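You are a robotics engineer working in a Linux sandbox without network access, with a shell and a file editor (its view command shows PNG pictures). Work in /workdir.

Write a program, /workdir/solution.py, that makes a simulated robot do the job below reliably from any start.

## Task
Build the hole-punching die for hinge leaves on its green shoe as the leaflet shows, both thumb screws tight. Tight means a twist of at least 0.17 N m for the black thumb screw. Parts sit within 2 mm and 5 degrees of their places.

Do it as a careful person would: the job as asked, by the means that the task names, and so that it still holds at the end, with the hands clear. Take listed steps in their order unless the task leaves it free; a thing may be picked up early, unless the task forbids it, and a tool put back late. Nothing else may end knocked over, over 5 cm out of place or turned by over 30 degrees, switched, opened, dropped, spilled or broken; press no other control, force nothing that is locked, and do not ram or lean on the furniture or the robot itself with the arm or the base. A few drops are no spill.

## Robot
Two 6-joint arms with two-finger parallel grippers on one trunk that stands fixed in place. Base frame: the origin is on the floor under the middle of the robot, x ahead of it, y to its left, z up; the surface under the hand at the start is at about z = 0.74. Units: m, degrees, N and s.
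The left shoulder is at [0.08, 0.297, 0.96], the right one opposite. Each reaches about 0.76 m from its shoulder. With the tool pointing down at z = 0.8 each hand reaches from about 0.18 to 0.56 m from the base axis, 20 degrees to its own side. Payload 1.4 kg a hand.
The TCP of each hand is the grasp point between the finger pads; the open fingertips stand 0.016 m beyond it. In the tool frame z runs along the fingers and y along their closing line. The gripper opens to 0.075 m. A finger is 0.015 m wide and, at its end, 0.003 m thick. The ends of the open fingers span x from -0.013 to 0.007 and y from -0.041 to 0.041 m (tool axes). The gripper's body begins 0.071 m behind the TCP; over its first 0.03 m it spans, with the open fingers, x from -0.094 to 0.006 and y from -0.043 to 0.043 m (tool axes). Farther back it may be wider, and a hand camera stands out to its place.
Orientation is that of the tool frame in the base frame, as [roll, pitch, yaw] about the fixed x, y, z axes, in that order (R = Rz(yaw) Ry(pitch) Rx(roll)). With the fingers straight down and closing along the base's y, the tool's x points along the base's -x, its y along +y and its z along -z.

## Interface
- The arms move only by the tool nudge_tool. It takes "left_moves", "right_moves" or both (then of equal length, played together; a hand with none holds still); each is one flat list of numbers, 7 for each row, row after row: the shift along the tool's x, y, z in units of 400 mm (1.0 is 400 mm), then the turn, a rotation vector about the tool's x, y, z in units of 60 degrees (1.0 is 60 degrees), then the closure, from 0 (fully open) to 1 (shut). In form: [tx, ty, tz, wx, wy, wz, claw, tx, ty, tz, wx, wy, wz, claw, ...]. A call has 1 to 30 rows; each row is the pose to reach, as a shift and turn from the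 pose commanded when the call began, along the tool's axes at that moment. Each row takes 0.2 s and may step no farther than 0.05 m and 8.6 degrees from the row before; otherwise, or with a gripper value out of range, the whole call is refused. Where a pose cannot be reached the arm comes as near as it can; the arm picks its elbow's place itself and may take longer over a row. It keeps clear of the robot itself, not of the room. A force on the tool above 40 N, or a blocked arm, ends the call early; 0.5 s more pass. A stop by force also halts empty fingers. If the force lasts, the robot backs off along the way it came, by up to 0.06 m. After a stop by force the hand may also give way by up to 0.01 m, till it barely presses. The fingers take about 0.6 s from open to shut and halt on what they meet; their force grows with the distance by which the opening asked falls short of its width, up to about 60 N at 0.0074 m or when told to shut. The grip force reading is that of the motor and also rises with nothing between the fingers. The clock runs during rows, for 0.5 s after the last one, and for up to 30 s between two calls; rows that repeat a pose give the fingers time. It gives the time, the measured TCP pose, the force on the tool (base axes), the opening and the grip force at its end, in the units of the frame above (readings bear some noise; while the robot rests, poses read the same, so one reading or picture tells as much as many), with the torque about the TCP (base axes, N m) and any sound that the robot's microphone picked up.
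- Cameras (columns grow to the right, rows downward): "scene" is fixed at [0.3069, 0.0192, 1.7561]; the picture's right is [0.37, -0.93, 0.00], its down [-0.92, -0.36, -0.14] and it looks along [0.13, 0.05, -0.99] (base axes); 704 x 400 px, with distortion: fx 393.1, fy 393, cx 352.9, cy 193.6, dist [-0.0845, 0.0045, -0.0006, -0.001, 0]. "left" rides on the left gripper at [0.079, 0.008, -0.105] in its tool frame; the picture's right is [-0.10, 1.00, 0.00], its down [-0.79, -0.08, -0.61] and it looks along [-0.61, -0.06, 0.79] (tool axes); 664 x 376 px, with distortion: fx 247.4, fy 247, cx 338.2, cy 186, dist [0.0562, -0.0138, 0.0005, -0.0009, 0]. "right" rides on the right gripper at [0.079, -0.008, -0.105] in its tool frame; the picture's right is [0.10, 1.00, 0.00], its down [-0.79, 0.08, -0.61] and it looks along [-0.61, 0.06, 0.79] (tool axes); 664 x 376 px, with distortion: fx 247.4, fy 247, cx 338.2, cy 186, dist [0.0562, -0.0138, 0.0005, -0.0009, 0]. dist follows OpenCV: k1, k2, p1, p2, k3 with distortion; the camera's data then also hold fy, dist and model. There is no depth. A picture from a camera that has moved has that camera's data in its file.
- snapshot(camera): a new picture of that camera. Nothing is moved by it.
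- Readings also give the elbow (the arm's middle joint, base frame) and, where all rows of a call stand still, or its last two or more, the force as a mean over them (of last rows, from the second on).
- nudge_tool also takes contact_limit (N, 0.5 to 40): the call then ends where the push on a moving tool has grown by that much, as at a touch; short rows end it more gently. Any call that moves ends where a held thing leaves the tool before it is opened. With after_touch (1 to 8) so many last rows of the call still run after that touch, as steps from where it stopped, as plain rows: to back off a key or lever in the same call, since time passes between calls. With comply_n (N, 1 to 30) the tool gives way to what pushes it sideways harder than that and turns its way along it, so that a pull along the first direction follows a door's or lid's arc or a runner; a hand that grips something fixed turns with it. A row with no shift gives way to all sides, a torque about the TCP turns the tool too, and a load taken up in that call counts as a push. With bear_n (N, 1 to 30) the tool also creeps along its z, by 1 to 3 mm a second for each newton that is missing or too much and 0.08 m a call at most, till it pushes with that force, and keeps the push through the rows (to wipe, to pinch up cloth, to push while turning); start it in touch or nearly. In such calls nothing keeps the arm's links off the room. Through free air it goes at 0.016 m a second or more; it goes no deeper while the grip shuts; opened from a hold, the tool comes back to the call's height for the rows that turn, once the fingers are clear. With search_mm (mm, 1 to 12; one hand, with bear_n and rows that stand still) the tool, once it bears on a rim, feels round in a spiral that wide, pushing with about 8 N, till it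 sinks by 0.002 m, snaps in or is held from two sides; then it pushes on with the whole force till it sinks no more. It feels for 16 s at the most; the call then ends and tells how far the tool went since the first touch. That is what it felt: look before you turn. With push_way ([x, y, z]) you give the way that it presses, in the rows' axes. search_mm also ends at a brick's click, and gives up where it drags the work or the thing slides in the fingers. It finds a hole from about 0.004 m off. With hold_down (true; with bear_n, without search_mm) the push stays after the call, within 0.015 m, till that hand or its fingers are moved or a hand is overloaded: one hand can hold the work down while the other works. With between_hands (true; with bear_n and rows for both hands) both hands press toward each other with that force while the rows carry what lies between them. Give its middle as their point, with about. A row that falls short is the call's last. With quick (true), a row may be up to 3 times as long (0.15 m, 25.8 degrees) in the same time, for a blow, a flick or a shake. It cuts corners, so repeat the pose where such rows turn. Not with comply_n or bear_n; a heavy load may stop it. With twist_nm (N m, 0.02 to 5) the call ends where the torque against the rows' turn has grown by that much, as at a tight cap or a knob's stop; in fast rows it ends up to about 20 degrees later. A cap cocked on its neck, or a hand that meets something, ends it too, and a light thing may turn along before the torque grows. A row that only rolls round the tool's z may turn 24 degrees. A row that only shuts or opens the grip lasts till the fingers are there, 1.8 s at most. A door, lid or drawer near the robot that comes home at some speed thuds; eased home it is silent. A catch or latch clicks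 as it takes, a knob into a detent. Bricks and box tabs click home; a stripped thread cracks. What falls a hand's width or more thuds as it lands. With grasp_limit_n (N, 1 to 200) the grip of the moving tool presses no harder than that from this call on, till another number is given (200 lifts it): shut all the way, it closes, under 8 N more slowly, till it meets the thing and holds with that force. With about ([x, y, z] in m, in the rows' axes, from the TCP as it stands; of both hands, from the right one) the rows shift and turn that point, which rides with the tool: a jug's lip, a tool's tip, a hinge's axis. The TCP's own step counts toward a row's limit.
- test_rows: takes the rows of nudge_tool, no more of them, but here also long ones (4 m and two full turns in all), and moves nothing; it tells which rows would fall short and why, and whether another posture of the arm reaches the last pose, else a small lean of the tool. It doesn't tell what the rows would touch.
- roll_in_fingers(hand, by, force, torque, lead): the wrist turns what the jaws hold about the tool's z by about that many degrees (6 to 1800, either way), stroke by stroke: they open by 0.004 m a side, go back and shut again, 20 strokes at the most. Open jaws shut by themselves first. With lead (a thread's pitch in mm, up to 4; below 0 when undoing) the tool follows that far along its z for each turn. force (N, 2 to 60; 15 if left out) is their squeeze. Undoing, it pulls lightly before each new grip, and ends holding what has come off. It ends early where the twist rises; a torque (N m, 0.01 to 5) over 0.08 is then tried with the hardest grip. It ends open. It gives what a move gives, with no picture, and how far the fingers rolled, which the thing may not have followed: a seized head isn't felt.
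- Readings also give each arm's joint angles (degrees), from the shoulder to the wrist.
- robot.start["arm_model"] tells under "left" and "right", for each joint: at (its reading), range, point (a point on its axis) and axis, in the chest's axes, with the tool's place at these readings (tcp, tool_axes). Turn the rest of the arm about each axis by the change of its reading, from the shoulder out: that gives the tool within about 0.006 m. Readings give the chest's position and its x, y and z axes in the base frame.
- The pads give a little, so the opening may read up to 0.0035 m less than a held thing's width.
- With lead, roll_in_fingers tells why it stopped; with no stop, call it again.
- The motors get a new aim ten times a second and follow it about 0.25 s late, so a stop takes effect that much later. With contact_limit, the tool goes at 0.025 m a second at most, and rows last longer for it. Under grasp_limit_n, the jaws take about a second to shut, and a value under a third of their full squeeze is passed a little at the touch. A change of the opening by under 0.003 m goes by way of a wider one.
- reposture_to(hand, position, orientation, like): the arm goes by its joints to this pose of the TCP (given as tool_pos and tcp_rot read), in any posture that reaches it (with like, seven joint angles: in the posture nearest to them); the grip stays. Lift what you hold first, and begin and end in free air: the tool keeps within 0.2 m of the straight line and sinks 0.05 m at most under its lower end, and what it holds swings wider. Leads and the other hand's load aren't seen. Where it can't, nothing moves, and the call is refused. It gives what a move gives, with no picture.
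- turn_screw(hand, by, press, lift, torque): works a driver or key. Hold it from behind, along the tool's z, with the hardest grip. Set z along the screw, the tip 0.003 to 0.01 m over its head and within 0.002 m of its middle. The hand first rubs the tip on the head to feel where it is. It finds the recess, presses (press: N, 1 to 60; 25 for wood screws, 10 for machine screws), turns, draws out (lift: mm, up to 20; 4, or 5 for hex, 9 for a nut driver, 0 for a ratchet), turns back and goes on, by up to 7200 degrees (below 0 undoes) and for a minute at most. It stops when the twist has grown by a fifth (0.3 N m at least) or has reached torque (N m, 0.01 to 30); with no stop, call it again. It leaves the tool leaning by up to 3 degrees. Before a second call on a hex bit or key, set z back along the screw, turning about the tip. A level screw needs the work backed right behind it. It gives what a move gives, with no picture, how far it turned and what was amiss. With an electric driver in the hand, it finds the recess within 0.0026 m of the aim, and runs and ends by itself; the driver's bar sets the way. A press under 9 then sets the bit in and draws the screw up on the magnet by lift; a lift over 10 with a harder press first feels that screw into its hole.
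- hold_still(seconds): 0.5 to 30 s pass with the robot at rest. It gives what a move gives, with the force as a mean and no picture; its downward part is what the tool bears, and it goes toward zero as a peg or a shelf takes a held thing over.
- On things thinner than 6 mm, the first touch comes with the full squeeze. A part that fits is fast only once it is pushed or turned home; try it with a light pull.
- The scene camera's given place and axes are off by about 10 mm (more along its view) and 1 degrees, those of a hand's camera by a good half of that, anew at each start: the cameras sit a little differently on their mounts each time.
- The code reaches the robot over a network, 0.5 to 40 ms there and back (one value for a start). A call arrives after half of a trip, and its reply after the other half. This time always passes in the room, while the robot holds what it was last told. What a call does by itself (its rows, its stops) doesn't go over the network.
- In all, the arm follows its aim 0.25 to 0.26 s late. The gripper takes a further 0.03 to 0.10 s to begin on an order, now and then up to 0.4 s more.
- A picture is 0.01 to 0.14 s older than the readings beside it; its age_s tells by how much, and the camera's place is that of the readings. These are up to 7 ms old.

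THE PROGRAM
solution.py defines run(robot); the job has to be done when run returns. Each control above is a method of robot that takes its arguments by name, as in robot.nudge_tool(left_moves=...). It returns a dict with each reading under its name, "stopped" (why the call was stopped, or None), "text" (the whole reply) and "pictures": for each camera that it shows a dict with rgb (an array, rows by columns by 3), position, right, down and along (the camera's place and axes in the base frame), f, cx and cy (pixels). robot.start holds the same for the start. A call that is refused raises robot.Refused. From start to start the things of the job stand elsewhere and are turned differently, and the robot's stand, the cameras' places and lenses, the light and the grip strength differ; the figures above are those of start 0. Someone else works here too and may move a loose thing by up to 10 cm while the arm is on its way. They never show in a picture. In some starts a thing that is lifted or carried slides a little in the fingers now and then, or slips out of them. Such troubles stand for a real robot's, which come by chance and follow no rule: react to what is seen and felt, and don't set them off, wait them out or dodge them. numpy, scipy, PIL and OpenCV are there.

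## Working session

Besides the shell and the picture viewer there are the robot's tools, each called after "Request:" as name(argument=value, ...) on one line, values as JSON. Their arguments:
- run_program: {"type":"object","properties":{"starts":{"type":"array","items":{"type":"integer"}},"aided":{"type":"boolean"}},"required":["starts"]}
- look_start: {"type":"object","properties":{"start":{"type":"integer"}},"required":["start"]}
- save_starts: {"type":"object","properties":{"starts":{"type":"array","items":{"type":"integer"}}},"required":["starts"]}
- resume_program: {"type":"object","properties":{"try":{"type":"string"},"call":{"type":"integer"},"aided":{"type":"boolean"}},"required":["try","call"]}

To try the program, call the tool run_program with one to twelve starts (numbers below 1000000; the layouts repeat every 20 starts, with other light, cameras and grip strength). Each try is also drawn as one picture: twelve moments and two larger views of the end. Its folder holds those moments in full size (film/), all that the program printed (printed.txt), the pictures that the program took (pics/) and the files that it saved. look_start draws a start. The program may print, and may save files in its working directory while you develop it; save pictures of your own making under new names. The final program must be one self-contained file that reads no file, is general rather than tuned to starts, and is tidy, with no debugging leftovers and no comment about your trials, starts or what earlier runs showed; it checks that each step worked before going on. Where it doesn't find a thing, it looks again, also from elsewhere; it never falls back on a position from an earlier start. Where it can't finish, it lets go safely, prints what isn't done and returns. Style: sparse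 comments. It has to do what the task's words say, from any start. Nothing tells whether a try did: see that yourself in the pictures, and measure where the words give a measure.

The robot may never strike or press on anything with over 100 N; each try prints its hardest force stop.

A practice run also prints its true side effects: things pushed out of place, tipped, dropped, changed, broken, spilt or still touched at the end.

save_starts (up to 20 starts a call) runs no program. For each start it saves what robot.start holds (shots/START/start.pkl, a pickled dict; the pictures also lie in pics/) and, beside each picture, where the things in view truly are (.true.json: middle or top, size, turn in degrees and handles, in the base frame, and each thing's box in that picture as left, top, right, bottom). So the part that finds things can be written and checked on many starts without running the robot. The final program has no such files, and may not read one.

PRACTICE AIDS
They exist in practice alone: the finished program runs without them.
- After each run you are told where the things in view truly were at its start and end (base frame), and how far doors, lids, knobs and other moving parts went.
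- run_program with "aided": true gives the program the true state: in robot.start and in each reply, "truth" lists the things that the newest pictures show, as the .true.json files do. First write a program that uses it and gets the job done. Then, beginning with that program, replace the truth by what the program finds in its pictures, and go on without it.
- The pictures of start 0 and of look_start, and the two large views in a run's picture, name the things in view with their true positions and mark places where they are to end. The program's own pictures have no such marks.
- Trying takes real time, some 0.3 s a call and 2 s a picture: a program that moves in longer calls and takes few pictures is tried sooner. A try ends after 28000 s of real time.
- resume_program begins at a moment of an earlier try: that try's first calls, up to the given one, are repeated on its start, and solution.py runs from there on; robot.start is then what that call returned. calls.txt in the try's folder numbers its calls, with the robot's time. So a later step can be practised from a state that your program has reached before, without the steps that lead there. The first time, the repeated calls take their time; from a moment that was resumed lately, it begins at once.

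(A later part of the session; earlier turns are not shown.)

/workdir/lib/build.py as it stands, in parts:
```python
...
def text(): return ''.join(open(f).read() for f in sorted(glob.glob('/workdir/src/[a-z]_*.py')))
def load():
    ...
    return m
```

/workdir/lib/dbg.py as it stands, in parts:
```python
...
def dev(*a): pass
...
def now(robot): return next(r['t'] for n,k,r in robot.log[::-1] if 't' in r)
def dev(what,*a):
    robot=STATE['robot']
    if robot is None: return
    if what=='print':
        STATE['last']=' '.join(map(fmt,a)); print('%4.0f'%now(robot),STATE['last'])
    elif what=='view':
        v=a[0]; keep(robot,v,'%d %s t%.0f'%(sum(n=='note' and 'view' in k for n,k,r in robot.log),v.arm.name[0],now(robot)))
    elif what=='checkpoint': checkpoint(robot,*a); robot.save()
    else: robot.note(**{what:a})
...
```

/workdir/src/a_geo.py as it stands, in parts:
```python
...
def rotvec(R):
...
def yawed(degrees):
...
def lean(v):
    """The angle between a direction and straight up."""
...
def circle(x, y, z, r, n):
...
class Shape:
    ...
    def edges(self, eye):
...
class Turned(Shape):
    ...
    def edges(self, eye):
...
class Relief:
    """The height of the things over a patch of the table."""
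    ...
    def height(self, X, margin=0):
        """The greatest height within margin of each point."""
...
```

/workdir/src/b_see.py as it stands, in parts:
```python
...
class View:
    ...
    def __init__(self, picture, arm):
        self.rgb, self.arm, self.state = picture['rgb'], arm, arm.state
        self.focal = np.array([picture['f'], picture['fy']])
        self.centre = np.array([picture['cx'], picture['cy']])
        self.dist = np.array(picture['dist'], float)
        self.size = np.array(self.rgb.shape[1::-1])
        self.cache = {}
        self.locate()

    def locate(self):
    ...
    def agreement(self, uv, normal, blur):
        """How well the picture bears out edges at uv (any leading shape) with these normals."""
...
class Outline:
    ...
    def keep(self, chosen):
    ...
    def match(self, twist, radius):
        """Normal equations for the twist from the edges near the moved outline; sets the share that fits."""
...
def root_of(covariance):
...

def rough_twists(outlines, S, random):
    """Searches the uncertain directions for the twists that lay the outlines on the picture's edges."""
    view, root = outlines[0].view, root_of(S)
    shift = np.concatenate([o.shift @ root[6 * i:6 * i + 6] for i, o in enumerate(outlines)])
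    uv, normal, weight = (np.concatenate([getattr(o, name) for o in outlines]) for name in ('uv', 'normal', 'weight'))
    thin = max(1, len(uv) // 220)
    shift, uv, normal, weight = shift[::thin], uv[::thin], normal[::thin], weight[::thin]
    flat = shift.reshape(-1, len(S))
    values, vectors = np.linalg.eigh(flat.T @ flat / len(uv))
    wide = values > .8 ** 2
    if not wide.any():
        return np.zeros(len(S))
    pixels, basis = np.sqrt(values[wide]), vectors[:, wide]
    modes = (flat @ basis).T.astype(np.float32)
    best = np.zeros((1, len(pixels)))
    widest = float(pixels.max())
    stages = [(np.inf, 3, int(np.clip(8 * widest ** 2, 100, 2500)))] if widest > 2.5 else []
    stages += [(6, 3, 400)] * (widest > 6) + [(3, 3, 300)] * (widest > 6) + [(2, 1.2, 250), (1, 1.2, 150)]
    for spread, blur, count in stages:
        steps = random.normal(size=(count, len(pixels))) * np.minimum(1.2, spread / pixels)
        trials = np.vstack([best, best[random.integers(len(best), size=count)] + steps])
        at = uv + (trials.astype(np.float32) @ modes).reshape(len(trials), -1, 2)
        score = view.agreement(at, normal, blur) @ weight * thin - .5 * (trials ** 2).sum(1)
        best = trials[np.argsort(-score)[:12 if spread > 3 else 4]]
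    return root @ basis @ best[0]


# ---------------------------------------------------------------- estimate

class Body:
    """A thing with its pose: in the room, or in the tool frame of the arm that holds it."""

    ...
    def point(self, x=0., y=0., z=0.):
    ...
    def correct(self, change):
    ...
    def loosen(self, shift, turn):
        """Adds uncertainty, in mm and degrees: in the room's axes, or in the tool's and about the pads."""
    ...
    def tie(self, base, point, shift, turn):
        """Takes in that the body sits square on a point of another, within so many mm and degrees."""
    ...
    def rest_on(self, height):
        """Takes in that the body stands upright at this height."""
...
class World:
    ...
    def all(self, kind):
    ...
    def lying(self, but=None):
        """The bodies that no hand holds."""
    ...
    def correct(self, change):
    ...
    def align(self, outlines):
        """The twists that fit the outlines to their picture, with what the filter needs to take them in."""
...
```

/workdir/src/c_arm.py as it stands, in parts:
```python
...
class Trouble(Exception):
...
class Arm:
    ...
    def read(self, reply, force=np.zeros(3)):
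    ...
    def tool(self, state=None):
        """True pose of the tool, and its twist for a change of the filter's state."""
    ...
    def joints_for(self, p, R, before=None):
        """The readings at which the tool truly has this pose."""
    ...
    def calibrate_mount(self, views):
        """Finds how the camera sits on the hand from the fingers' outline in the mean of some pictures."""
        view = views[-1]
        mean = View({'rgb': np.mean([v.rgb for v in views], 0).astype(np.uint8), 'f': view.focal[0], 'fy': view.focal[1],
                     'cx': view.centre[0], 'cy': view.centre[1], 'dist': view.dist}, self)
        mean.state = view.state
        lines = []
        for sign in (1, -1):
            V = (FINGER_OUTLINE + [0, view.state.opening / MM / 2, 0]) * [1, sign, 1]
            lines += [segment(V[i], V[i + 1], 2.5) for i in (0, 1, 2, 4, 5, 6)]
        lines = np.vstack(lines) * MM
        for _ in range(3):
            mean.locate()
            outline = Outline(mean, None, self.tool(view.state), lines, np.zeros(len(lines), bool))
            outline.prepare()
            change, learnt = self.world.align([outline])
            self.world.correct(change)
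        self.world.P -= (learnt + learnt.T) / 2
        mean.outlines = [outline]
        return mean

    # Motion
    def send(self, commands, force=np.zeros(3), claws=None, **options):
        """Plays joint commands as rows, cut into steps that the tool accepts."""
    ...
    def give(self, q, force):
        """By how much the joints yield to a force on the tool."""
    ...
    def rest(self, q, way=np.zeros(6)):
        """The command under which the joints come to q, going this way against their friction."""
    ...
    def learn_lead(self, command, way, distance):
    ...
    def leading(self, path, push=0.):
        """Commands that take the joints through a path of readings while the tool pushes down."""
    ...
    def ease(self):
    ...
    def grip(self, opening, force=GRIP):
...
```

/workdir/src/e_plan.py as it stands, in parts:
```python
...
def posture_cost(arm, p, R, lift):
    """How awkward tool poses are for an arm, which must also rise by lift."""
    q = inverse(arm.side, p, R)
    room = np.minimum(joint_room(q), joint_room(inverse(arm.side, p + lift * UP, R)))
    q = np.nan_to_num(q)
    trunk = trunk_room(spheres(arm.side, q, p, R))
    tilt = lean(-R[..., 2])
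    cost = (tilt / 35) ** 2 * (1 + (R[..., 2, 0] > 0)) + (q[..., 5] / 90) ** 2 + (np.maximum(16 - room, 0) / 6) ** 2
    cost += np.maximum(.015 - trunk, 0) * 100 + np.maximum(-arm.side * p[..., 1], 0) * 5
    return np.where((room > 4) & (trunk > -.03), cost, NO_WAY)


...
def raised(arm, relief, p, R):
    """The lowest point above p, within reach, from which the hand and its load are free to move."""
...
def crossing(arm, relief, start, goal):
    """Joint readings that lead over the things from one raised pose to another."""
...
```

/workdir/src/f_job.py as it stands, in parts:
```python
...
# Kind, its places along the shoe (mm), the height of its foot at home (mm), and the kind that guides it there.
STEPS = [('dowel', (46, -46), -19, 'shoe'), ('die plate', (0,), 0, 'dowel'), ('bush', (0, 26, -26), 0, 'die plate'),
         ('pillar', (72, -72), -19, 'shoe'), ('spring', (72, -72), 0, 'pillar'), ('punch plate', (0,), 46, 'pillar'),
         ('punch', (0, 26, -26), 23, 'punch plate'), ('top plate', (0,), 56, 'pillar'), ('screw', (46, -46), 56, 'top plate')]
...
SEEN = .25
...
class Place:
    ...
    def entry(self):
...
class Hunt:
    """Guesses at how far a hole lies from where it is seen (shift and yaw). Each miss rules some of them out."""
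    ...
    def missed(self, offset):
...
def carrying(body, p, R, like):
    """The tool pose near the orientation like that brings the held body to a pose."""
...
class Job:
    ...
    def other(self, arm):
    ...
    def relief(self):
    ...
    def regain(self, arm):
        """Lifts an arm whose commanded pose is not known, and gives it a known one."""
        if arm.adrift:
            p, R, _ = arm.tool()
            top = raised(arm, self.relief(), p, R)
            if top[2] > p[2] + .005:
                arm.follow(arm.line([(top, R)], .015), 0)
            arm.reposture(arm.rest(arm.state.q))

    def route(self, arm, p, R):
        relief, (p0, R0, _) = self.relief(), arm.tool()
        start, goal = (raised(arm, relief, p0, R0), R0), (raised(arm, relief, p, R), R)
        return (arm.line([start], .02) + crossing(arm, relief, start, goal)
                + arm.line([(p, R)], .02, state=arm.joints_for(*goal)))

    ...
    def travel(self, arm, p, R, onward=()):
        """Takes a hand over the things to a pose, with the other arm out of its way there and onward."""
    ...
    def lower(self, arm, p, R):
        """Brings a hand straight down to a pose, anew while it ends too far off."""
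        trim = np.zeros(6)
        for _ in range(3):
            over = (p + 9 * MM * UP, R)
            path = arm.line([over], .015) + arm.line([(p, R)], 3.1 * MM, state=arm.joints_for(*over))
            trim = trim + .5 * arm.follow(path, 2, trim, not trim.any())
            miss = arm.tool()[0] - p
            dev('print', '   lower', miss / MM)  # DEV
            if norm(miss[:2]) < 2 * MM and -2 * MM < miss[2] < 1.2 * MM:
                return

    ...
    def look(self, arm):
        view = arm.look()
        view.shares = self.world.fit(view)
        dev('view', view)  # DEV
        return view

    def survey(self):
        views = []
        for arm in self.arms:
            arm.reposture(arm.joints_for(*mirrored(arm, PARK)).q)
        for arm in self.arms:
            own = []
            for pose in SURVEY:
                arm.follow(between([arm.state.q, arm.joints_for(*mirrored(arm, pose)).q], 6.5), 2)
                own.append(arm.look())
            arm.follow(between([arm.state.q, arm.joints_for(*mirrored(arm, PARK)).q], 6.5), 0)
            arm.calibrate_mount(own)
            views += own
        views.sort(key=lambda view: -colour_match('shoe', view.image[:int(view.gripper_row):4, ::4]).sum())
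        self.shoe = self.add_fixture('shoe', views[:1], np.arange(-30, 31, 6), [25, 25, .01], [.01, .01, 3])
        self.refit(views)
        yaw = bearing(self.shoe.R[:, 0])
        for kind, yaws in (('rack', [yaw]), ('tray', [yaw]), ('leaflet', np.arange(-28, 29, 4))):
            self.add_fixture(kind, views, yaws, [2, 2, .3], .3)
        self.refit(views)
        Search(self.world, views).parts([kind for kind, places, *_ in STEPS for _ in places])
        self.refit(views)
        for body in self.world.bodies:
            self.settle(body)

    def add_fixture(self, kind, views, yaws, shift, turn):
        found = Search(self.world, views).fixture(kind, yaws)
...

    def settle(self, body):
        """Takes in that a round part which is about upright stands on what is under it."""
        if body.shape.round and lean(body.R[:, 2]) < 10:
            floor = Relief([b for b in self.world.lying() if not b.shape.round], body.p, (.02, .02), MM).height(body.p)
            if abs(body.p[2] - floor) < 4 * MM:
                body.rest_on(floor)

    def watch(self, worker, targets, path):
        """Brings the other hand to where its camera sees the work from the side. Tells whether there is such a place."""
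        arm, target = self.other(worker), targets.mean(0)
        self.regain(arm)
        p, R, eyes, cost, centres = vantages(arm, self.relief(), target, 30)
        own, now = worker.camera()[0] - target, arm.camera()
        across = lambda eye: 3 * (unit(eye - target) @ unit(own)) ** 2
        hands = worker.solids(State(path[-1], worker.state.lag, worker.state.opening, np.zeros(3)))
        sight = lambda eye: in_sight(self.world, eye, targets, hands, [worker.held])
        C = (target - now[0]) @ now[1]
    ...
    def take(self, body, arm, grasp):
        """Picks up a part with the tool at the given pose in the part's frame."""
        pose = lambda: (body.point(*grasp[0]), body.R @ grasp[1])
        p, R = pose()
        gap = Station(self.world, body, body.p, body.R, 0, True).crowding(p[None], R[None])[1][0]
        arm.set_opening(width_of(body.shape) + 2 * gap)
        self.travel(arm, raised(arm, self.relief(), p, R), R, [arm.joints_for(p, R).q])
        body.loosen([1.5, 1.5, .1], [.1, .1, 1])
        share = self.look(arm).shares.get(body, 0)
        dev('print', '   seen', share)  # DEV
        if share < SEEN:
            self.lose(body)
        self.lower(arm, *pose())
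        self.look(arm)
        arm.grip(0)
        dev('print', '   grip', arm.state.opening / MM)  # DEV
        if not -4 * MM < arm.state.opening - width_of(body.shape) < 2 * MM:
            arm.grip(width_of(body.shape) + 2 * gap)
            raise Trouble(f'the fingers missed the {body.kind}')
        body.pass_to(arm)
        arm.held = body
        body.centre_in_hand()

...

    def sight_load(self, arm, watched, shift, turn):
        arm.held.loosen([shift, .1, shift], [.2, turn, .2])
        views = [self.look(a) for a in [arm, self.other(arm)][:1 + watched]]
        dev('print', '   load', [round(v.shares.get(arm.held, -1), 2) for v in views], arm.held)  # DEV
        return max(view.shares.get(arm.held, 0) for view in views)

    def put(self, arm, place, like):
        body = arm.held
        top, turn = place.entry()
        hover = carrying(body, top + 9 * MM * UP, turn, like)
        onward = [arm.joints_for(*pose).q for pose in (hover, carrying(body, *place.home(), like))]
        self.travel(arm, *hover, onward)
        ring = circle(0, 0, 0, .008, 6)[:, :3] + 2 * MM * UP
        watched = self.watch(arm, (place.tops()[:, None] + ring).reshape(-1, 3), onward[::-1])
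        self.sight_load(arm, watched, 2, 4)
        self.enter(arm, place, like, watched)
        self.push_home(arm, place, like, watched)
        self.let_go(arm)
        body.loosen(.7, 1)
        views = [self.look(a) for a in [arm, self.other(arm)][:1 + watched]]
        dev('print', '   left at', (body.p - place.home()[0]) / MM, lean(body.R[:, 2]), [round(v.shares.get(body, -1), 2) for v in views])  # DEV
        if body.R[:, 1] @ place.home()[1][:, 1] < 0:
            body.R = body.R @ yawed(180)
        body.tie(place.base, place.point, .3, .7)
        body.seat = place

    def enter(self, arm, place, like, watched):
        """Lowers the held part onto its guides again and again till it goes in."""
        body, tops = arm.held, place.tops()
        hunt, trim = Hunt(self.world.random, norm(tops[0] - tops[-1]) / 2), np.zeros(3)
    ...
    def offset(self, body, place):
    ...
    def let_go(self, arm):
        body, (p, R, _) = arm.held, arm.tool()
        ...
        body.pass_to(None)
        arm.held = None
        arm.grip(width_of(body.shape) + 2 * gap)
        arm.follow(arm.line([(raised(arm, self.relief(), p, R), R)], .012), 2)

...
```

View /workdir/w/a.png

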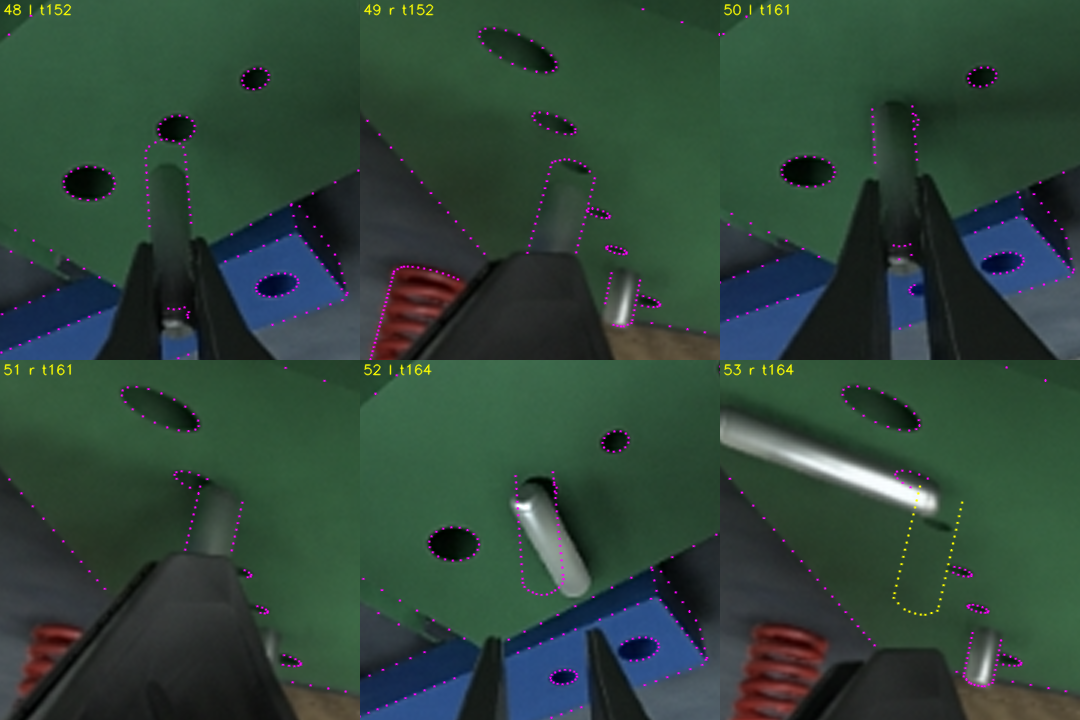

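```bash
cd /workdir; cat > w/lead.py <<'EOF'
import sys; sys.path.insert(0,'/workdir/lib')
from dbg import *
np.set_printoptions(precision=1,floatmode='fixed',sign=' ')
for n,k,r in pickle.load(open(f'runs/{sys.argv[1]}/log.pkl','rb')):
    if 't' in r: t=r['t']
    if n=='note' and 'lead' in k:
        name,q,way,dist,lead,terms,miss=k['lead']
        print('%3.0f'%t,name[0],q.round().astype(int),'go',(way*dist).round(1),'lead',lead,'miss',miss)
EOF
python w/lead.py 018_start0 | cut -c1-200
```

```text
  5 l [-15  10 104  78  92  -9] go [ 8.0  7.7  1.3  1.3  2.0  1.1] lead [ 0.3  0.7  0.9  0.5  0.8  0.4] miss [-0.1 -0.5  0.2 -0.2  0.1 -0.3]
  8 l [-10  42  57  80  90 -10] go [  4.6  32.5 -46.9   1.8  -2.2  -0.9] lead [ 0.5  1.4 -1.3  0.9 -0.4 -0.4] miss [ 0.2  0.5 -0.2  0.3  0.3  0.2]
 11 l [ 11  26  78  75  90  50] go [ 21.0 -15.7  21.2  -4.9   0.5  61.1] lead [ 0.5 -1.5  0.7 -0.7  0.6  0.9] miss [ 0.1 -0.1 -0.1  0.2 -0.1  0.5]
 14 l [ 24  51  43  86  90   4] go [ 13.8  24.3 -35.9  11.6  -0.3 -45.9] lead [ 0.5  1.4 -1.2  0.9 -0.5 -0.8] miss [ 0.1  0.1  0.1  0.1  0.1 -0.2]
 17 l [ 20  15  94  71  90 -40] go [ -4.4 -35.0  50.7 -15.4   0.3 -44.3] lead [-0.3 -1.2  0.5 -0.8  0.5 -0.6] miss [ 0.1  0.2 -0.3  0.0 -0.2  0.2]
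 20 l [ 36  29  77  85  87  15] go [ 16.1  13.8 -16.0  13.9  -3.7  55.7] lead [ 0.6  0.9 -0.4  0.6 -0.5  0.9] miss [ 0.2 -0.3  0.8 -0.1  0.0  0.3]
 25 r [-15  10 104  78  92  -9] go [ 8.0  8.1  1.2  3.1  1.5  0.7] lead [ 0.1  0.9  0.9  0.6  0.7  0.4] miss [-0.3 -0.3  0.2 -0.1  0.0 -0.3]
 27 r [-10  43  56  80  90 -10] go [  4.5  32.7 -47.0   1.8  -2.2  -0.9] lead [ 0.4  1.0 -0.4  0.4 -0.7 -0.7] miss [ 0.2 -0.1  0.7 -0.2 -0.0 -0.1]
 31 r [ 11  26  79  75  90  50] go [ 21.0 -16.4  22.1  -5.3   0.0  60.9] lead [ 0.3 -1.3  0.6 -0.6  0.2  0.9] miss [ 0.0  0.2 -0.3  0.3  0.2  0.3]
 34 r [ 25  50  43  86  90   5] go [ 13.8  24.5 -36.0  11.7   0.4 -46.2] lead [ 0.1  1.6 -1.2  0.9  0.6 -1.0] miss [-0.2  0.6 -0.7  0.4 -0.2 -0.3]
 36 r [ 20  16  93  71  90 -40] go [ -4.7 -34.6  49.9 -15.1  -0.4 -44.5] lead [-0.4 -1.3  1.1 -1.1 -0.6 -0.9] miss [-0.1 -0.0  0.4 -0.4  0.1 -0.1]
 39 r [ 36  29  77  85  87  16] go [ 15.9  13.5 -15.4  13.5  -3.2  55.5] lead [ 0.4  1.1 -0.6  0.5 -0.7  1.0] miss [ 0.1 -0.0  0.2 -0.1  0.1  0.1]
 70 l [ 9 57 59 54 87 -2] go [ 31.3  56.4   3.1 -21.6  -3.4  10.0] lead [ 0.2  1.2  0.5 -0.6 -0.7  0.3] miss [-0.2 -0.1 -0.3  0.1 -0.1 -0.4]
 72 l [ 8 58 61 51 88 -3] go [-0.4  1.5  2.4 -4.0  0.6 -0.3] lead [-0.5  1.5  0.8 -1.0  0.6 -0.6] miss [-0.1  0.2  0.2 -0.3 -0.1  0.0]
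 80 l [ 28  64  43  63  90   1] go [19.1  9.5  3.9 -4.4  2.2  3.3] lead [ 0.1  1.6  0.8 -0.5  0.5  0.4] miss [-0.3  0.2  0.1  0.2 -0.2 -0.2]
 88 r [  25   47   73   67   49 -102] go [ 48.0  46.9 -30.6  -8.6 -41.8 -88.9] lead [ 0.3  1.4 -1.0 -0.5 -0.8 -0.6] miss [ 0.0  0.1 -0.3  0.3 -0.1  0.3]
100 l [ 23  67  39  71  91  59] go [-4.9  2.3  4.2 -4.6  0.7 58.2] lead [-0.4  0.8  2.0 -1.5  0.6  0.6] miss [-0.0 -0.6  1.3 -0.8 -0.1 -0.0]
107 r [ 17  64  37  49  57 -43] go [ 40.0  63.0 -65.8 -25.9 -32.8 -32.4] lead [ 0.2  1.1 -0.5 -0.9 -1.0 -0.4] miss [-0.0 -0.3  0.3 -0.2 -0.3  0.4]
119 l [ 23  67  41  70  91  59] go [ 0.0 -1.3 -3.5  4.9  0.0 -0.0] lead [-0.0 -1.9 -1.4  1.2  0.1 -0.6] miss [-0.0 -0.3 -0.4  0.4  0.0  0.1]
125 l [  3  39  91  26  89   3] go [-20.1 -27.6  50.0 -45.1  -2.4 -56.5] lead [-0.4 -1.5  0.3 -0.5 -0.7 -0.6] miss [-0.1  0.1 -0.6  0.1 -0.1  0.0]
127 l [  3  42  93  21  88   2] go [-0.2  4.1  1.3 -5.4 -0.2 -0.1] lead [-0.4  1.7  0.3 -1.0 -0.4 -0.6] miss [-0.1  0.5 -0.5 -0.4  0.2  0.1]
144 l [37 57 58 41 90 -1] go [33.5 19.3  2.6 -3.7  1.6 -2.7] lead [ 0.1  1.5  0.4 -0.9  0.4 -0.5] miss [-0.4  0.1 -0.4 -0.1 -0.2  0.1]
152 r [ 17  31 101  49  48 -91] go [ 40.6  30.8  -2.7 -25.0 -42.4 -80.9] lead [ 0.4  1.2 -1.0 -0.8 -0.8 -0.6] miss [ 0.1  0.1 -0.2 -0.1 -0.0  0.2]
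164 l [ 36  55  61  39  89   0] go [-0.0 -1.8 -2.2  4.0  0.0  0.0] lead [-0.4 -1.8 -1.0  1.1 -0.0 -0.0] miss [ 0.0 -0.1  0.1  0.1 -0.0 -0.0]
169 r [  0  27 111  40  67 -84] go [-16.7  -3.8   9.7  -9.4  19.1   6.8] lead [-0.2 -1.2  0.5 -0.8  0.8  0.6] miss [ 0.1  0.1 -0.3  0.0  0.1 -0.2]
171 r [  1  32 113  34  67 -85] go [ 0.4  4.4  1.9 -6.5  0.1 -0.3] lead [ 0.5  1.1  0.7 -1.1  0.7 -0.5] miss [ 0.2  0.0 -0.0 -0.3 -0.1  0.2]
183 r [ 34  67  38  60  71 -51] go [33.5 40.3  0.6 -0.7  4.0 33.7] lead [-0.1  1.5  1.0 -1.1  0.5  0.7] miss [-0.3  0.1  0.2 -0.3 -0.3 -0.1]
188 l [  35    3  132    2   93    3] go [ 57.7   3.1  26.6 -71.7   2.2  17.0] lead [ 0.4  1.1  0.7 -1.2  0.7  0.5] miss [ 0.1  0.1 -0.0 -0.6  0.1 -0.1]
204 r [ 34  66  42  57  70 -51] go [ 0.0 -1.1 -3.4  4.8  0.0  0.0] lead [-0.1 -1.4 -1.7  1.2  0.7  0.0] miss [-0.0  0.1 -1.0  0.6 -0.0  0.0]
212 l [ 10   8 139  17  90  -1] go [-24.4   5.1   6.4  15.5  -2.9  -4.0] lead [-0.5  1.0  0.5  0.7 -0.7 -0.5] miss [-0.1  0.0 -0.2 -0.2 -0.1  0.1]
214 l [ 11  16 141   7  90  -1] go [ -0.1   7.5   2.2 -10.7   0.3   0.2] lead [-0.7  0.9  0.6 -0.9  0.5  0.3] miss [-0.2 -0.0 -0.0 -0.0 -0.2 -0.3]
```

```bash
cd /workdir; python w/v.py 018_start0 t86-120 y=46 z=10 n=4 h=90 s=2
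```

```text
(no output)
```

View /workdir/w/a.png

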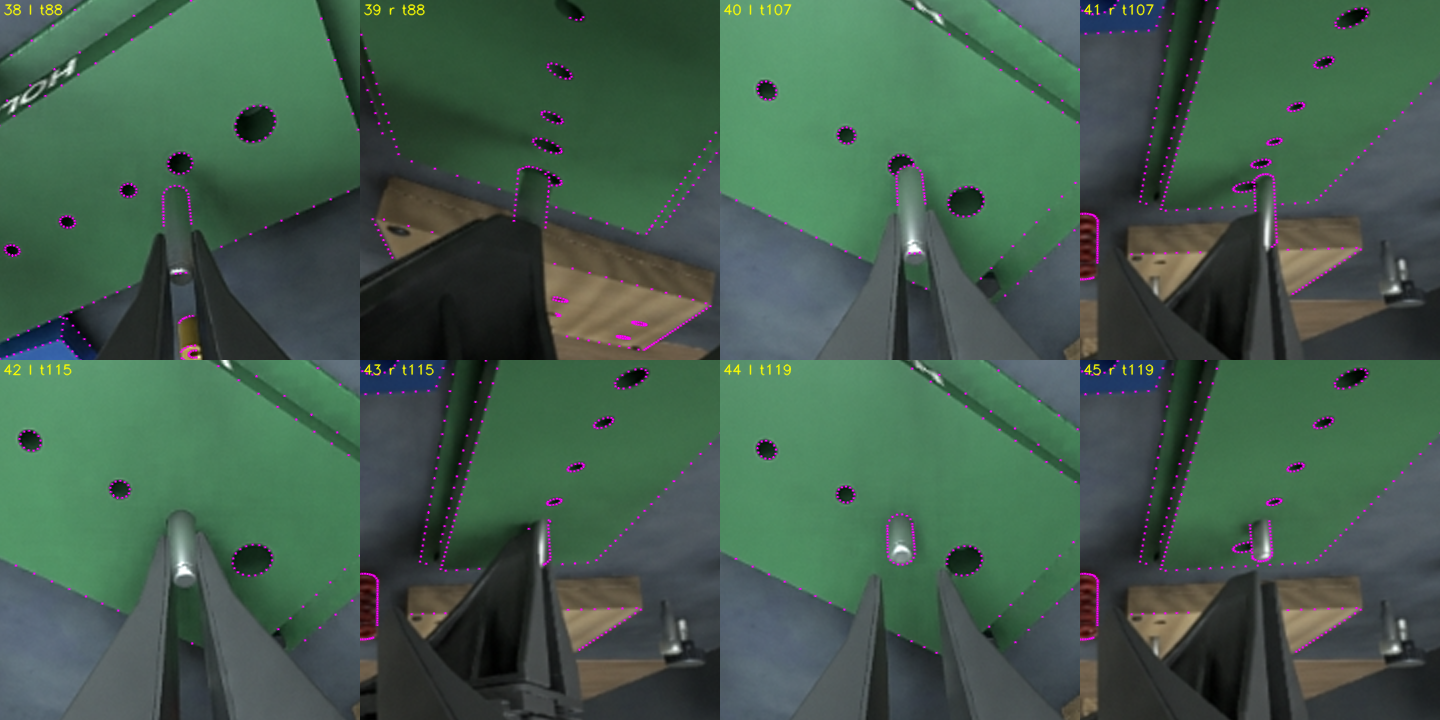

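```bash
cd /workdir; cat > lib/ed.py <<'EOF'
import re
def sub(f,a,b,n=1):
    f='/workdir/src/'+f; s=open(f).read(); assert s.count(a)>=1,(f,a); assert n==0 or s.count(a)==1,('many',a); open(f,'w').write(s.replace(a,b))
def redef(f,name,text,cls=None):
    """replace the def/class `name` (method if cls given) by text; text='' deletes"""
    f='/workdir/src/'+f; L=open(f).read().split('\n'); ind='    ' if cls else ''
    start=next(i for i,l in enumerate(L) if re.match(r'class %s\b'%cls,l)) if cls else 0
    i=next(i for i in range(start,len(L)) if re.match(ind+r'(def|class) %s\b'%name,L[i]))
    j=i+1
    while j<len(L) and (not L[j].strip() or L[j].startswith(ind+' ')): j+=1
    k=j
    while not L[k-1].strip(): k-=1
    new=text.strip('\n').split('\n') if text else []
    open(f,'w').write('\n'.join(L[:i]+new+(L[k:] if text else L[j:])))
EOF
python - <<'EOF'
import sys; sys.path.insert(0,'/workdir/lib')
from ed import *
redef('b_see.py','rough_twists','''
def rough_twists(outlines, S, random):
    """Searches the uncertain directions for the twists that lay the outlines on the pictures' edges."""
    root = root_of(S)
    shift = np.concatenate([o.shift @ root[6 * i:6 * i + 6] for i, o in enumerate(outlines)])
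    uv, normal, weight = (np.concatenate([getattr(o, name) for o in outlines]) for name in ('uv', 'normal', 'weight'))
    source = np.concatenate([np.full(len(o.X), id(o.view)) for o in outlines])
    thin = max(1, len(uv) // 220)
    shift, uv, normal, weight, source = (x[::thin] for x in (shift, uv, normal, weight, source))
    flat = shift.reshape(-1, len(S))
    values, vectors = np.linalg.eigh(flat.T @ flat / len(uv))
    wide = values > .8 ** 2
    if not wide.any():
        return np.zeros(len(S))
    pixels, basis = np.sqrt(values[wide]), vectors[:, wide]
    modes = (flat @ basis).T.astype(np.float32)
    best = np.zeros((1, len(pixels)))
    widest = float(pixels.max())
    stages = [(np.inf, 3, int(np.clip(8 * widest ** 2, 100, 2500)))] if widest > 2.5 else []
    stages += [(6, 3, 400)] * (widest > 6) + [(3, 3, 300)] * (widest > 6) + [(2, 1.2, 250), (1, 1.2, 150)]
    for spread, blur, count in stages:
        steps = random.normal(size=(count, len(pixels))) * np.minimum(1.2, spread / pixels)
        trials = np.vstack([best, best[random.integers(len(best), size=count)] + steps])
        at = uv + (trials.astype(np.float32) @ modes).reshape(len(trials), -1, 2)
        score = -.25 * (trials ** 2).sum(1)
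        for view in dict.fromkeys(o.view for o in outlines):
            k = source == id(view)
            score += view.agreement(at[:, k], normal[k], blur) @ weight[k] * thin if k.any() else 0
        best = trials[np.argsort(-score)[:12 if spread > 3 else 4]]
    return root @ basis @ best[0]
''')
redef('b_see.py','fit','''
    def fit(self, views, bodies):
        """Corrects the estimate by some pictures. Each then tells for these bodies the share of their edges that it shows."""
        for last in (False, False, True):
            outlines = [o for view in views for o in self.outlines(view, bodies)]
            if not outlines:
                return
            change, learnt = self.align(outlines)
            self.correct(change)
            if last or max(abs(o.shift @ o.twist).max() for o in outlines) < 6:
                break
        self.P -= (learnt + learnt.T) / 2
        for o in outlines:
            o.view.locate()
            o.view.shares[o.body] = o.fit
            o.view.outlines = [x for x in getattr(o.view, 'outlines', []) if x.body is not o.body] + [o]  # DEV
''','World')
sub('b_see.py',"        self.cache = {}\n","        self.cache, self.shares = {}, {}\n")
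sub('c_arm.py',"        mean.outlines = [outline]\n        return mean\n","")
redef('c_arm.py','follow','''
    def follow(self, path, hold=3, trim=0.):
        """Goes through joint readings and eases the motors there. Returns by how much the joints fell short."""
        commands, way, distance = self.leading(path)
        commands = [c + trim for c in commands]
        self.send(commands + commands[-1:] * hold + [self.rest(path[-1])])
        if hold >= 2:
            self.learn_lead(commands[-1], way, distance)
        return path[-1] - self.state.q
''','Arm')
redef('c_arm.py','line','''
    def line(self, *legs, state=None):
        """Joint readings along straight legs, each given by the true pose at its end and the length of its steps."""
        state = state or self.state
        p0, R0, _ = self.tool(state)
        path = []
        for p, R, step in legs:
            w = rotvec(R0.T @ R)
            count = int(max(norm(p - p0) / step, norm(w) / DEG / 6)) + 1
            for t in (np.arange(count) + 1) / count:
                state = self.joints_for(p0 + (p - p0) * t, R0 @ rot(w * t), state)
                path.append(state.q)
            p0, R0 = p, R
        return path
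''','Arm')
redef('c_arm.py','press','''
    def bear(self, path, push=0.):
        """Goes through joint readings toward something, and stays against it."""
        commands = self.leading(path, push)[0]
        self.send(commands + commands[-1:] * 2, push * UP)

    def press(self, more):
        """Pushes down harder by so many N."""
        change = -self.give(self.state.q, more * UP)
        self.send([self.command + change * t for t in (.35, .7, 1, 1, 1)], self.state.force - self.weight() + more * UP)
''','Arm')
sub('e_plan.py',"(np.maximum(16 - room, 0) / 6) ** 2\n","(np.maximum(16 - room, 0) / 6) ** 2\n    cost += (np.maximum(58 - q[..., 2], 0) / 14) ** 2\n")
f='f_job.py'
sub(f,"arm.line([(top, R)], .015)","arm.line((top, R, .015))")
sub(f,'''        return (arm.line([start], .02) + crossing(arm, relief, start, goal)
                + arm.line([(p, R)], .02, state=arm.joints_for(*goal)))''','''        return arm.line((*start, .02)) + crossing(arm, relief, start, goal) + arm.line((p, R, .02), state=arm.joints_for(*goal))''')
sub(f,'''            over = (p + 9 * MM * UP, R)
            path = arm.line([over], .015) + arm.line([(p, R)], 3.1 * MM, state=arm.joints_for(*over))
            trim = trim + .5 * arm.follow(path, 2, trim, not trim.any())
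''','''            trim = trim + .5 * arm.follow(arm.line((p + 9 * MM * UP, R, .015), (p, R, 3.1 * MM)), 2, trim)
''')
redef(f,'look','''
    def look(self, arms, focus=None):
        """Takes in a picture from each of these hands. Returns the best share seen of the focus, which is fitted last."""
        views = [arm.look() for arm in arms]
        for view in views:
            self.world.fit([view], [b for b in self.world.bodies if b is not focus])
        if focus:
            self.world.fit(views, [focus])
        dev('views', views, focus)  # DEV
        return max(view.shares.get(focus, 0) for view in views)
''','Job')
sub(f,'''            view.shares = self.world.fit(view)
            dev('view', view)  # DEV
        for arm''','''            self.world.fit([view], self.world.bodies)
        for arm''')
sub(f,'''        for body in self.world.bodies:
            self.settle(body)
''','''        for body in self.world.bodies:
            self.settle(body)
        dev('views', views, None)  # DEV
''')
redef(f,'settle','''
    def settle(self, body):
        """Takes in that a round part which is about upright stands in the rack or on what is under it."""
        if not body.shape.round or lean(body.R[:, 2]) > 12:
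            return
        for rack in self.world.all('rack'):
            for x, y, _ in RACK_HOLES:
                hole = np.array([x * MM, y * MM, -RACK_DEPTH])
                if norm((rack.point(*hole) - body.p) * [1, 1, .5]) < 5 * MM:
                    body.loosen([.5, .5, 3], .5)
                    return body.tie(rack, hole, [.8, .8, .2], 4)
        floor = Relief([b for b in self.world.lying() if not b.shape.round], body.p, (.02, .02), MM).height(body.p)
        if abs(body.p[2] - floor) < 6 * MM:
            body.loosen([.5, .5, 2], 2)
            body.rest_on(floor)
''','Job')
sub(f,"share = self.look(arm).shares.get(body, 0)\n        dev('print', '   seen', share)  # DEV\n        if share < SEEN:","if self.look([arm], body) < SEEN:")
sub(f,"        self.look(arm)\n        arm.grip(0)","        self.look([arm], body)\n        arm.grip(0)")
redef(f,'sight_load','''
    def sight_load(self, arm, eyes, shift, turn):
        arm.held.loosen([shift, .1, shift], [.2, turn, .2])
        return self.look(eyes, arm.held)
''','Job')
redef(f,'put','''
    def put(self, arm, place, like):
        body = arm.held
        top, turn = place.entry()
        hover = carrying(body, top + .015 * UP, turn, like)
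        onward = [arm.joints_for(*pose).q for pose in (hover, carrying(body, *place.home(), like))]
        self.travel(arm, *hover, onward)
        ring = circle(0, 0, 0, .008, 6)[:, :3] + 2 * MM * UP
        eyes = [arm] + [self.other(arm)] * self.watch(arm, (place.tops()[:, None] + ring).reshape(-1, 3), onward[::-1])
        self.sight_load(arm, eyes, 2, 4)
        self.insert(arm, place, like, eyes)
        self.let_go(arm)
        body.loosen(1.5, 1.5)
        share = self.look(eyes, body)
        miss = body.p - place.home()[0]
        dev('print', '   left at', miss / MM, lean(body.R[:, 2]))  # DEV
        if share < SEEN or norm(miss) > 3 * MM:
            raise Trouble(f'the {body.kind} is not home')
        if body.R[:, 1] @ place.home()[1][:, 1] < 0:
            body.R = body.R @ yawed(180)
        body.tie(place.base, place.point, .3, .7)
        body.seat = place
''','Job')
redef(f,'enter','''
    def insert(self, arm, place, like, eyes):
        """Lowers the held part onto its guides again and again till it goes in, and pushes it home."""
        body, tops = arm.held, place.tops()
        hunt, trim = Hunt(self.world.random, norm(tops[0] - tops[-1]) / 2), np.zeros(3)
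        for _ in range(24):
            (top, turn), aim = place.entry(), hunt.aim + trim
            pose = lambda p, up: carrying(body, p + aim * [1, 1, 0] + up * UP, rot(aim * UP) @ turn, like)
            depth = lambda: top[2] - body.point()[2]
            arm.bear(arm.line((*pose(top, 8 * MM), 6 * MM), (*pose(top, -2.5 * MM), 3.1 * MM)))
            landed = self.offset(body, place)
            dev('print', '   landed', landed / [MM, MM, DEG], depth() / MM, 'aim', hunt.aim / [MM, MM, DEG])  # DEV
            trim += .5 * (hunt.aim - landed)
            if depth() < 3.5 * MM and hunt.distance(landed, hunt.aim) > 1.8 * MM:
                continue
            arm.press(4 if body.shape.round else 2.5)
            dev('print', '   pressed', self.offset(body, place) / [MM, MM, DEG], depth() / MM, arm.felt)  # DEV
            if depth() > 3.5 * MM:
                home = place.home()[0]
                arm.bear(arm.line((*pose(home, -3 * MM), 5 * MM)), 1.5)
                dev('print', '   sunk', (body.point() - home) / MM, arm.felt)  # DEV
                arm.press(7)
                dev('print', '   pushed', (body.point() - home) / MM, arm.felt)  # DEV
                if body.point()[2] < home[2] + 2 * MM:
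                    arm.ease()
                    dev('print', '   eased', (body.point() - home) / MM, arm.felt)  # DEV
                    return
            arm.ease()
            self.sight_load(arm, eyes, .5, 1.5)
            dev('print', '   seen', self.offset(body, place) / [MM, MM, DEG], depth() / MM)  # DEV
            hunt.missed(self.offset(body, place))
        raise Trouble(f'the {body.kind} does not go in')
''','Job')
redef(f,'push_home','','Job')
sub(f,"arm.line([(raised(arm, self.relief(), p, R), R)], .012)","arm.line((raised(arm, self.relief(), p, R), R, .012))")
redef(f,'chance','''
    def distance(self, a, b):
        d = abs(a - b)
        return np.hypot(d[..., 0] + self.span * d[..., 2], d[..., 1])

    def chance(self, offset):
        return np.exp(-(self.distance(offset[..., None, :], self.guesses) / MM) ** 3)
''','Hunt')
sub(f,"('dowel', (46, -46), -19, 'shoe')","('dowel', (46, -46), -17.5, 'shoe')")
sub(f,"('pillar', (72, -72), -19, 'shoe')","('pillar', (72, -72), -17.5, 'shoe')")
s=open('/workdir/lib/dbg.py').read()
s=s.replace('''    elif what=='view':
        v=a[0]; keep(robot,v,'%d %s t%.0f'%(sum(n=='note' and 'view' in k for n,k,r in robot.log),v.arm.name[0],now(robot)))
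''','''    elif what=='views':
        for v in a[0]: keep(robot,v,'%d %s t%.0f'%(sum(n=='note' and 'view' in k for n,k,r in robot.log),v.arm.name[0],now(robot)))
        if a[1]: dev('print','   look',[v.shares.get(a[1],-1.) for v in a[0]],a[1])
''')
open('/workdir/lib/dbg.py','w').write(s)
EOF
python -c "
import sys; sys.path.insert(0,'lib')
from dbg import *"; rm -f lib/ex.py
```

```text
(no output)
```

Request:
run_program(starts=[0,5])

```text
start 0: the program ran to its end; ended at 592 s after 349 calls; force stops 0; side effects: die punch is still touched; picture: runs/019_start0/film.png
truly, at the start (base frame, m): guide pillar middle [0.535, 0.38, 0.794], turned -90.0 degrees; dowel middle [0.535, 0.27, 0.766], turned -90.0 degrees; red die spring middle [0.327, 0.079, 0.763], turned 47.0 degrees; guide pillar middle [0.535, 0.32, 0.794], turned -90.0 degrees; dowel middle [0.535, 0.225, 0.766], turned -90.0 degrees; red die spring middle [0.594, 0.181, 0.763], turned 21.0 degrees; black die plate middle [0.416, -0.271, 0.763], turned -92.0 degrees; gold die bush middle [0.325, 0.253, 0.749], turned 68.0 degrees; hole punch middle [0.37, 0.261, 0.76], turned 102.0 degrees; gold die bush middle [0.606, 0.023, 0.749], turned 16.0 degrees; hole punch middle [0.449, 0.025, 0.76], turned -137.0 degrees; gold die bush middle [0.666, 0.104, 0.749], turned -34.0 degrees; hole punch middle [0.375, 0.056, 0.76], turned 165.0 degrees; silver punch plate middle [0.485, -0.247, 0.763], turned -86.0 degrees; blue top plate middle [0.57, -0.114, 0.754], turned -99.0 degrees; black thumb screw middle [0.338, 0.311, 0.759], turned 18.0 degrees
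truly, at the end (base frame, m): guide pillar middle [0.505, -0.048, 0.791], turned -141.0 degrees; dowel middle [0.505, -0.021, 0.763], turned -124.0 degrees; red die spring middle [0.504, 0.096, 0.785], turned 61.0 degrees; guide pillar middle [0.505, 0.096, 0.791], turned -116.0 degrees; dowel middle [0.505, 0.071, 0.763], turned -100.0 degrees; red die spring middle [0.505, -0.048, 0.785], turned -9.0 degrees; black die plate middle [0.504, 0.025, 0.767], turned -90.0 degrees; gold die bush middle [0.504, 0.025, 0.771], turned 47.0 degrees; hole punch middle [0.37, 0.261, 0.76], turned 102.0 degrees; gold die bush middle [0.504, 0.051, 0.771], turned -11.0 degrees; hole punch middle [0.449, 0.025, 0.76], turned -137.0 degrees; gold die bush middle [0.504, -0.001, 0.771], turned -69.0 degrees; hole punch middle [0.504, 0.024, 0.807], turned 169.0 degrees; silver punch plate middle [0.504, 0.023, 0.813], turned -90.0 degrees; blue top plate middle [0.57, -0.114, 0.754], turned -99.0 degrees; black thumb screw middle [0.338, 0.311, 0.759], turned 18.0 degrees

start 5: the program ran to its end; ended at 829 s after 497 calls; force stops 0; side effects: die punch is still touched; die carrier is still touched; picture: runs/019_start5/film.png
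truly, at the start (base frame, m): guide pillar middle [0.435, 0.28, 0.794], turned -90.0 degrees; dowel middle [0.435, 0.17, 0.766], turned -90.0 degrees; red die spring middle [0.499, 0.148, 0.763], turned 155.0 degrees; guide pillar middle [0.435, 0.22, 0.794], turned -90.0 degrees; dowel middle [0.435, 0.125, 0.766], turned -90.0 degrees; red die spring middle [0.209, 0.048, 0.763], turned 14.0 degrees; black die plate middle [0.354, -0.352, 0.763], turned -81.0 degrees; gold die bush middle [0.241, -0.124, 0.749], turned 70.0 degrees; hole punch middle [0.496, 0.208, 0.76], turned 21.0 degrees; gold die bush middle [0.244, -0.034, 0.749], turned -177.0 degrees; hole punch middle [0.297, 0.157, 0.76], turned 59.0 degrees; gold die bush middle [0.453, 0.093, 0.749], turned -48.0 degrees; hole punch middle [0.21, 0.105, 0.76], turned 62.0 degrees; silver punch plate middle [0.448, -0.337, 0.763], turned -87.0 degrees; blue top plate middle [0.292, -0.156, 0.747], turned -81.0 degrees; black thumb screw middle [0.624, 0.248, 0.759], turned 84.0 degrees
truly, at the end (base frame, m): guide pillar middle [0.404, -0.147, 0.791], turned -146.0 degrees; red die spring middle [0.405, -0.004, 0.785], turned 130.0 degrees; guide pillar middle [0.405, -0.004, 0.791], turned -120.0 degrees; dowel middle [0.405, -0.029, 0.763], turned -122.0 degrees; black die plate middle [0.404, -0.074, 0.767], turned 90.0 degrees; hole punch middle [0.496, 0.208, 0.76], turned 21.0 degrees; hole punch middle [0.405, -0.05, 0.808], turned 154.0 degrees; gold die bush middle [0.404, -0.1, 0.771], turned -70.0 degrees; hole punch middle [0.405, -0.076, 0.806], turned 56.0 degrees; silver punch plate middle [0.405, -0.076, 0.813], turned 89.0 degrees; blue top plate middle [0.292, -0.156, 0.747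], turned -81.0 degrees; black thumb screw middle [0.624, 0.248, 0.759], turned 84.0 degrees; black thumb screw middle [0.286, 0.048, 0.759], turned -33.0 degrees; leaflet middle [0.687, -0.032, 0.873], turned -73.0 degrees
```

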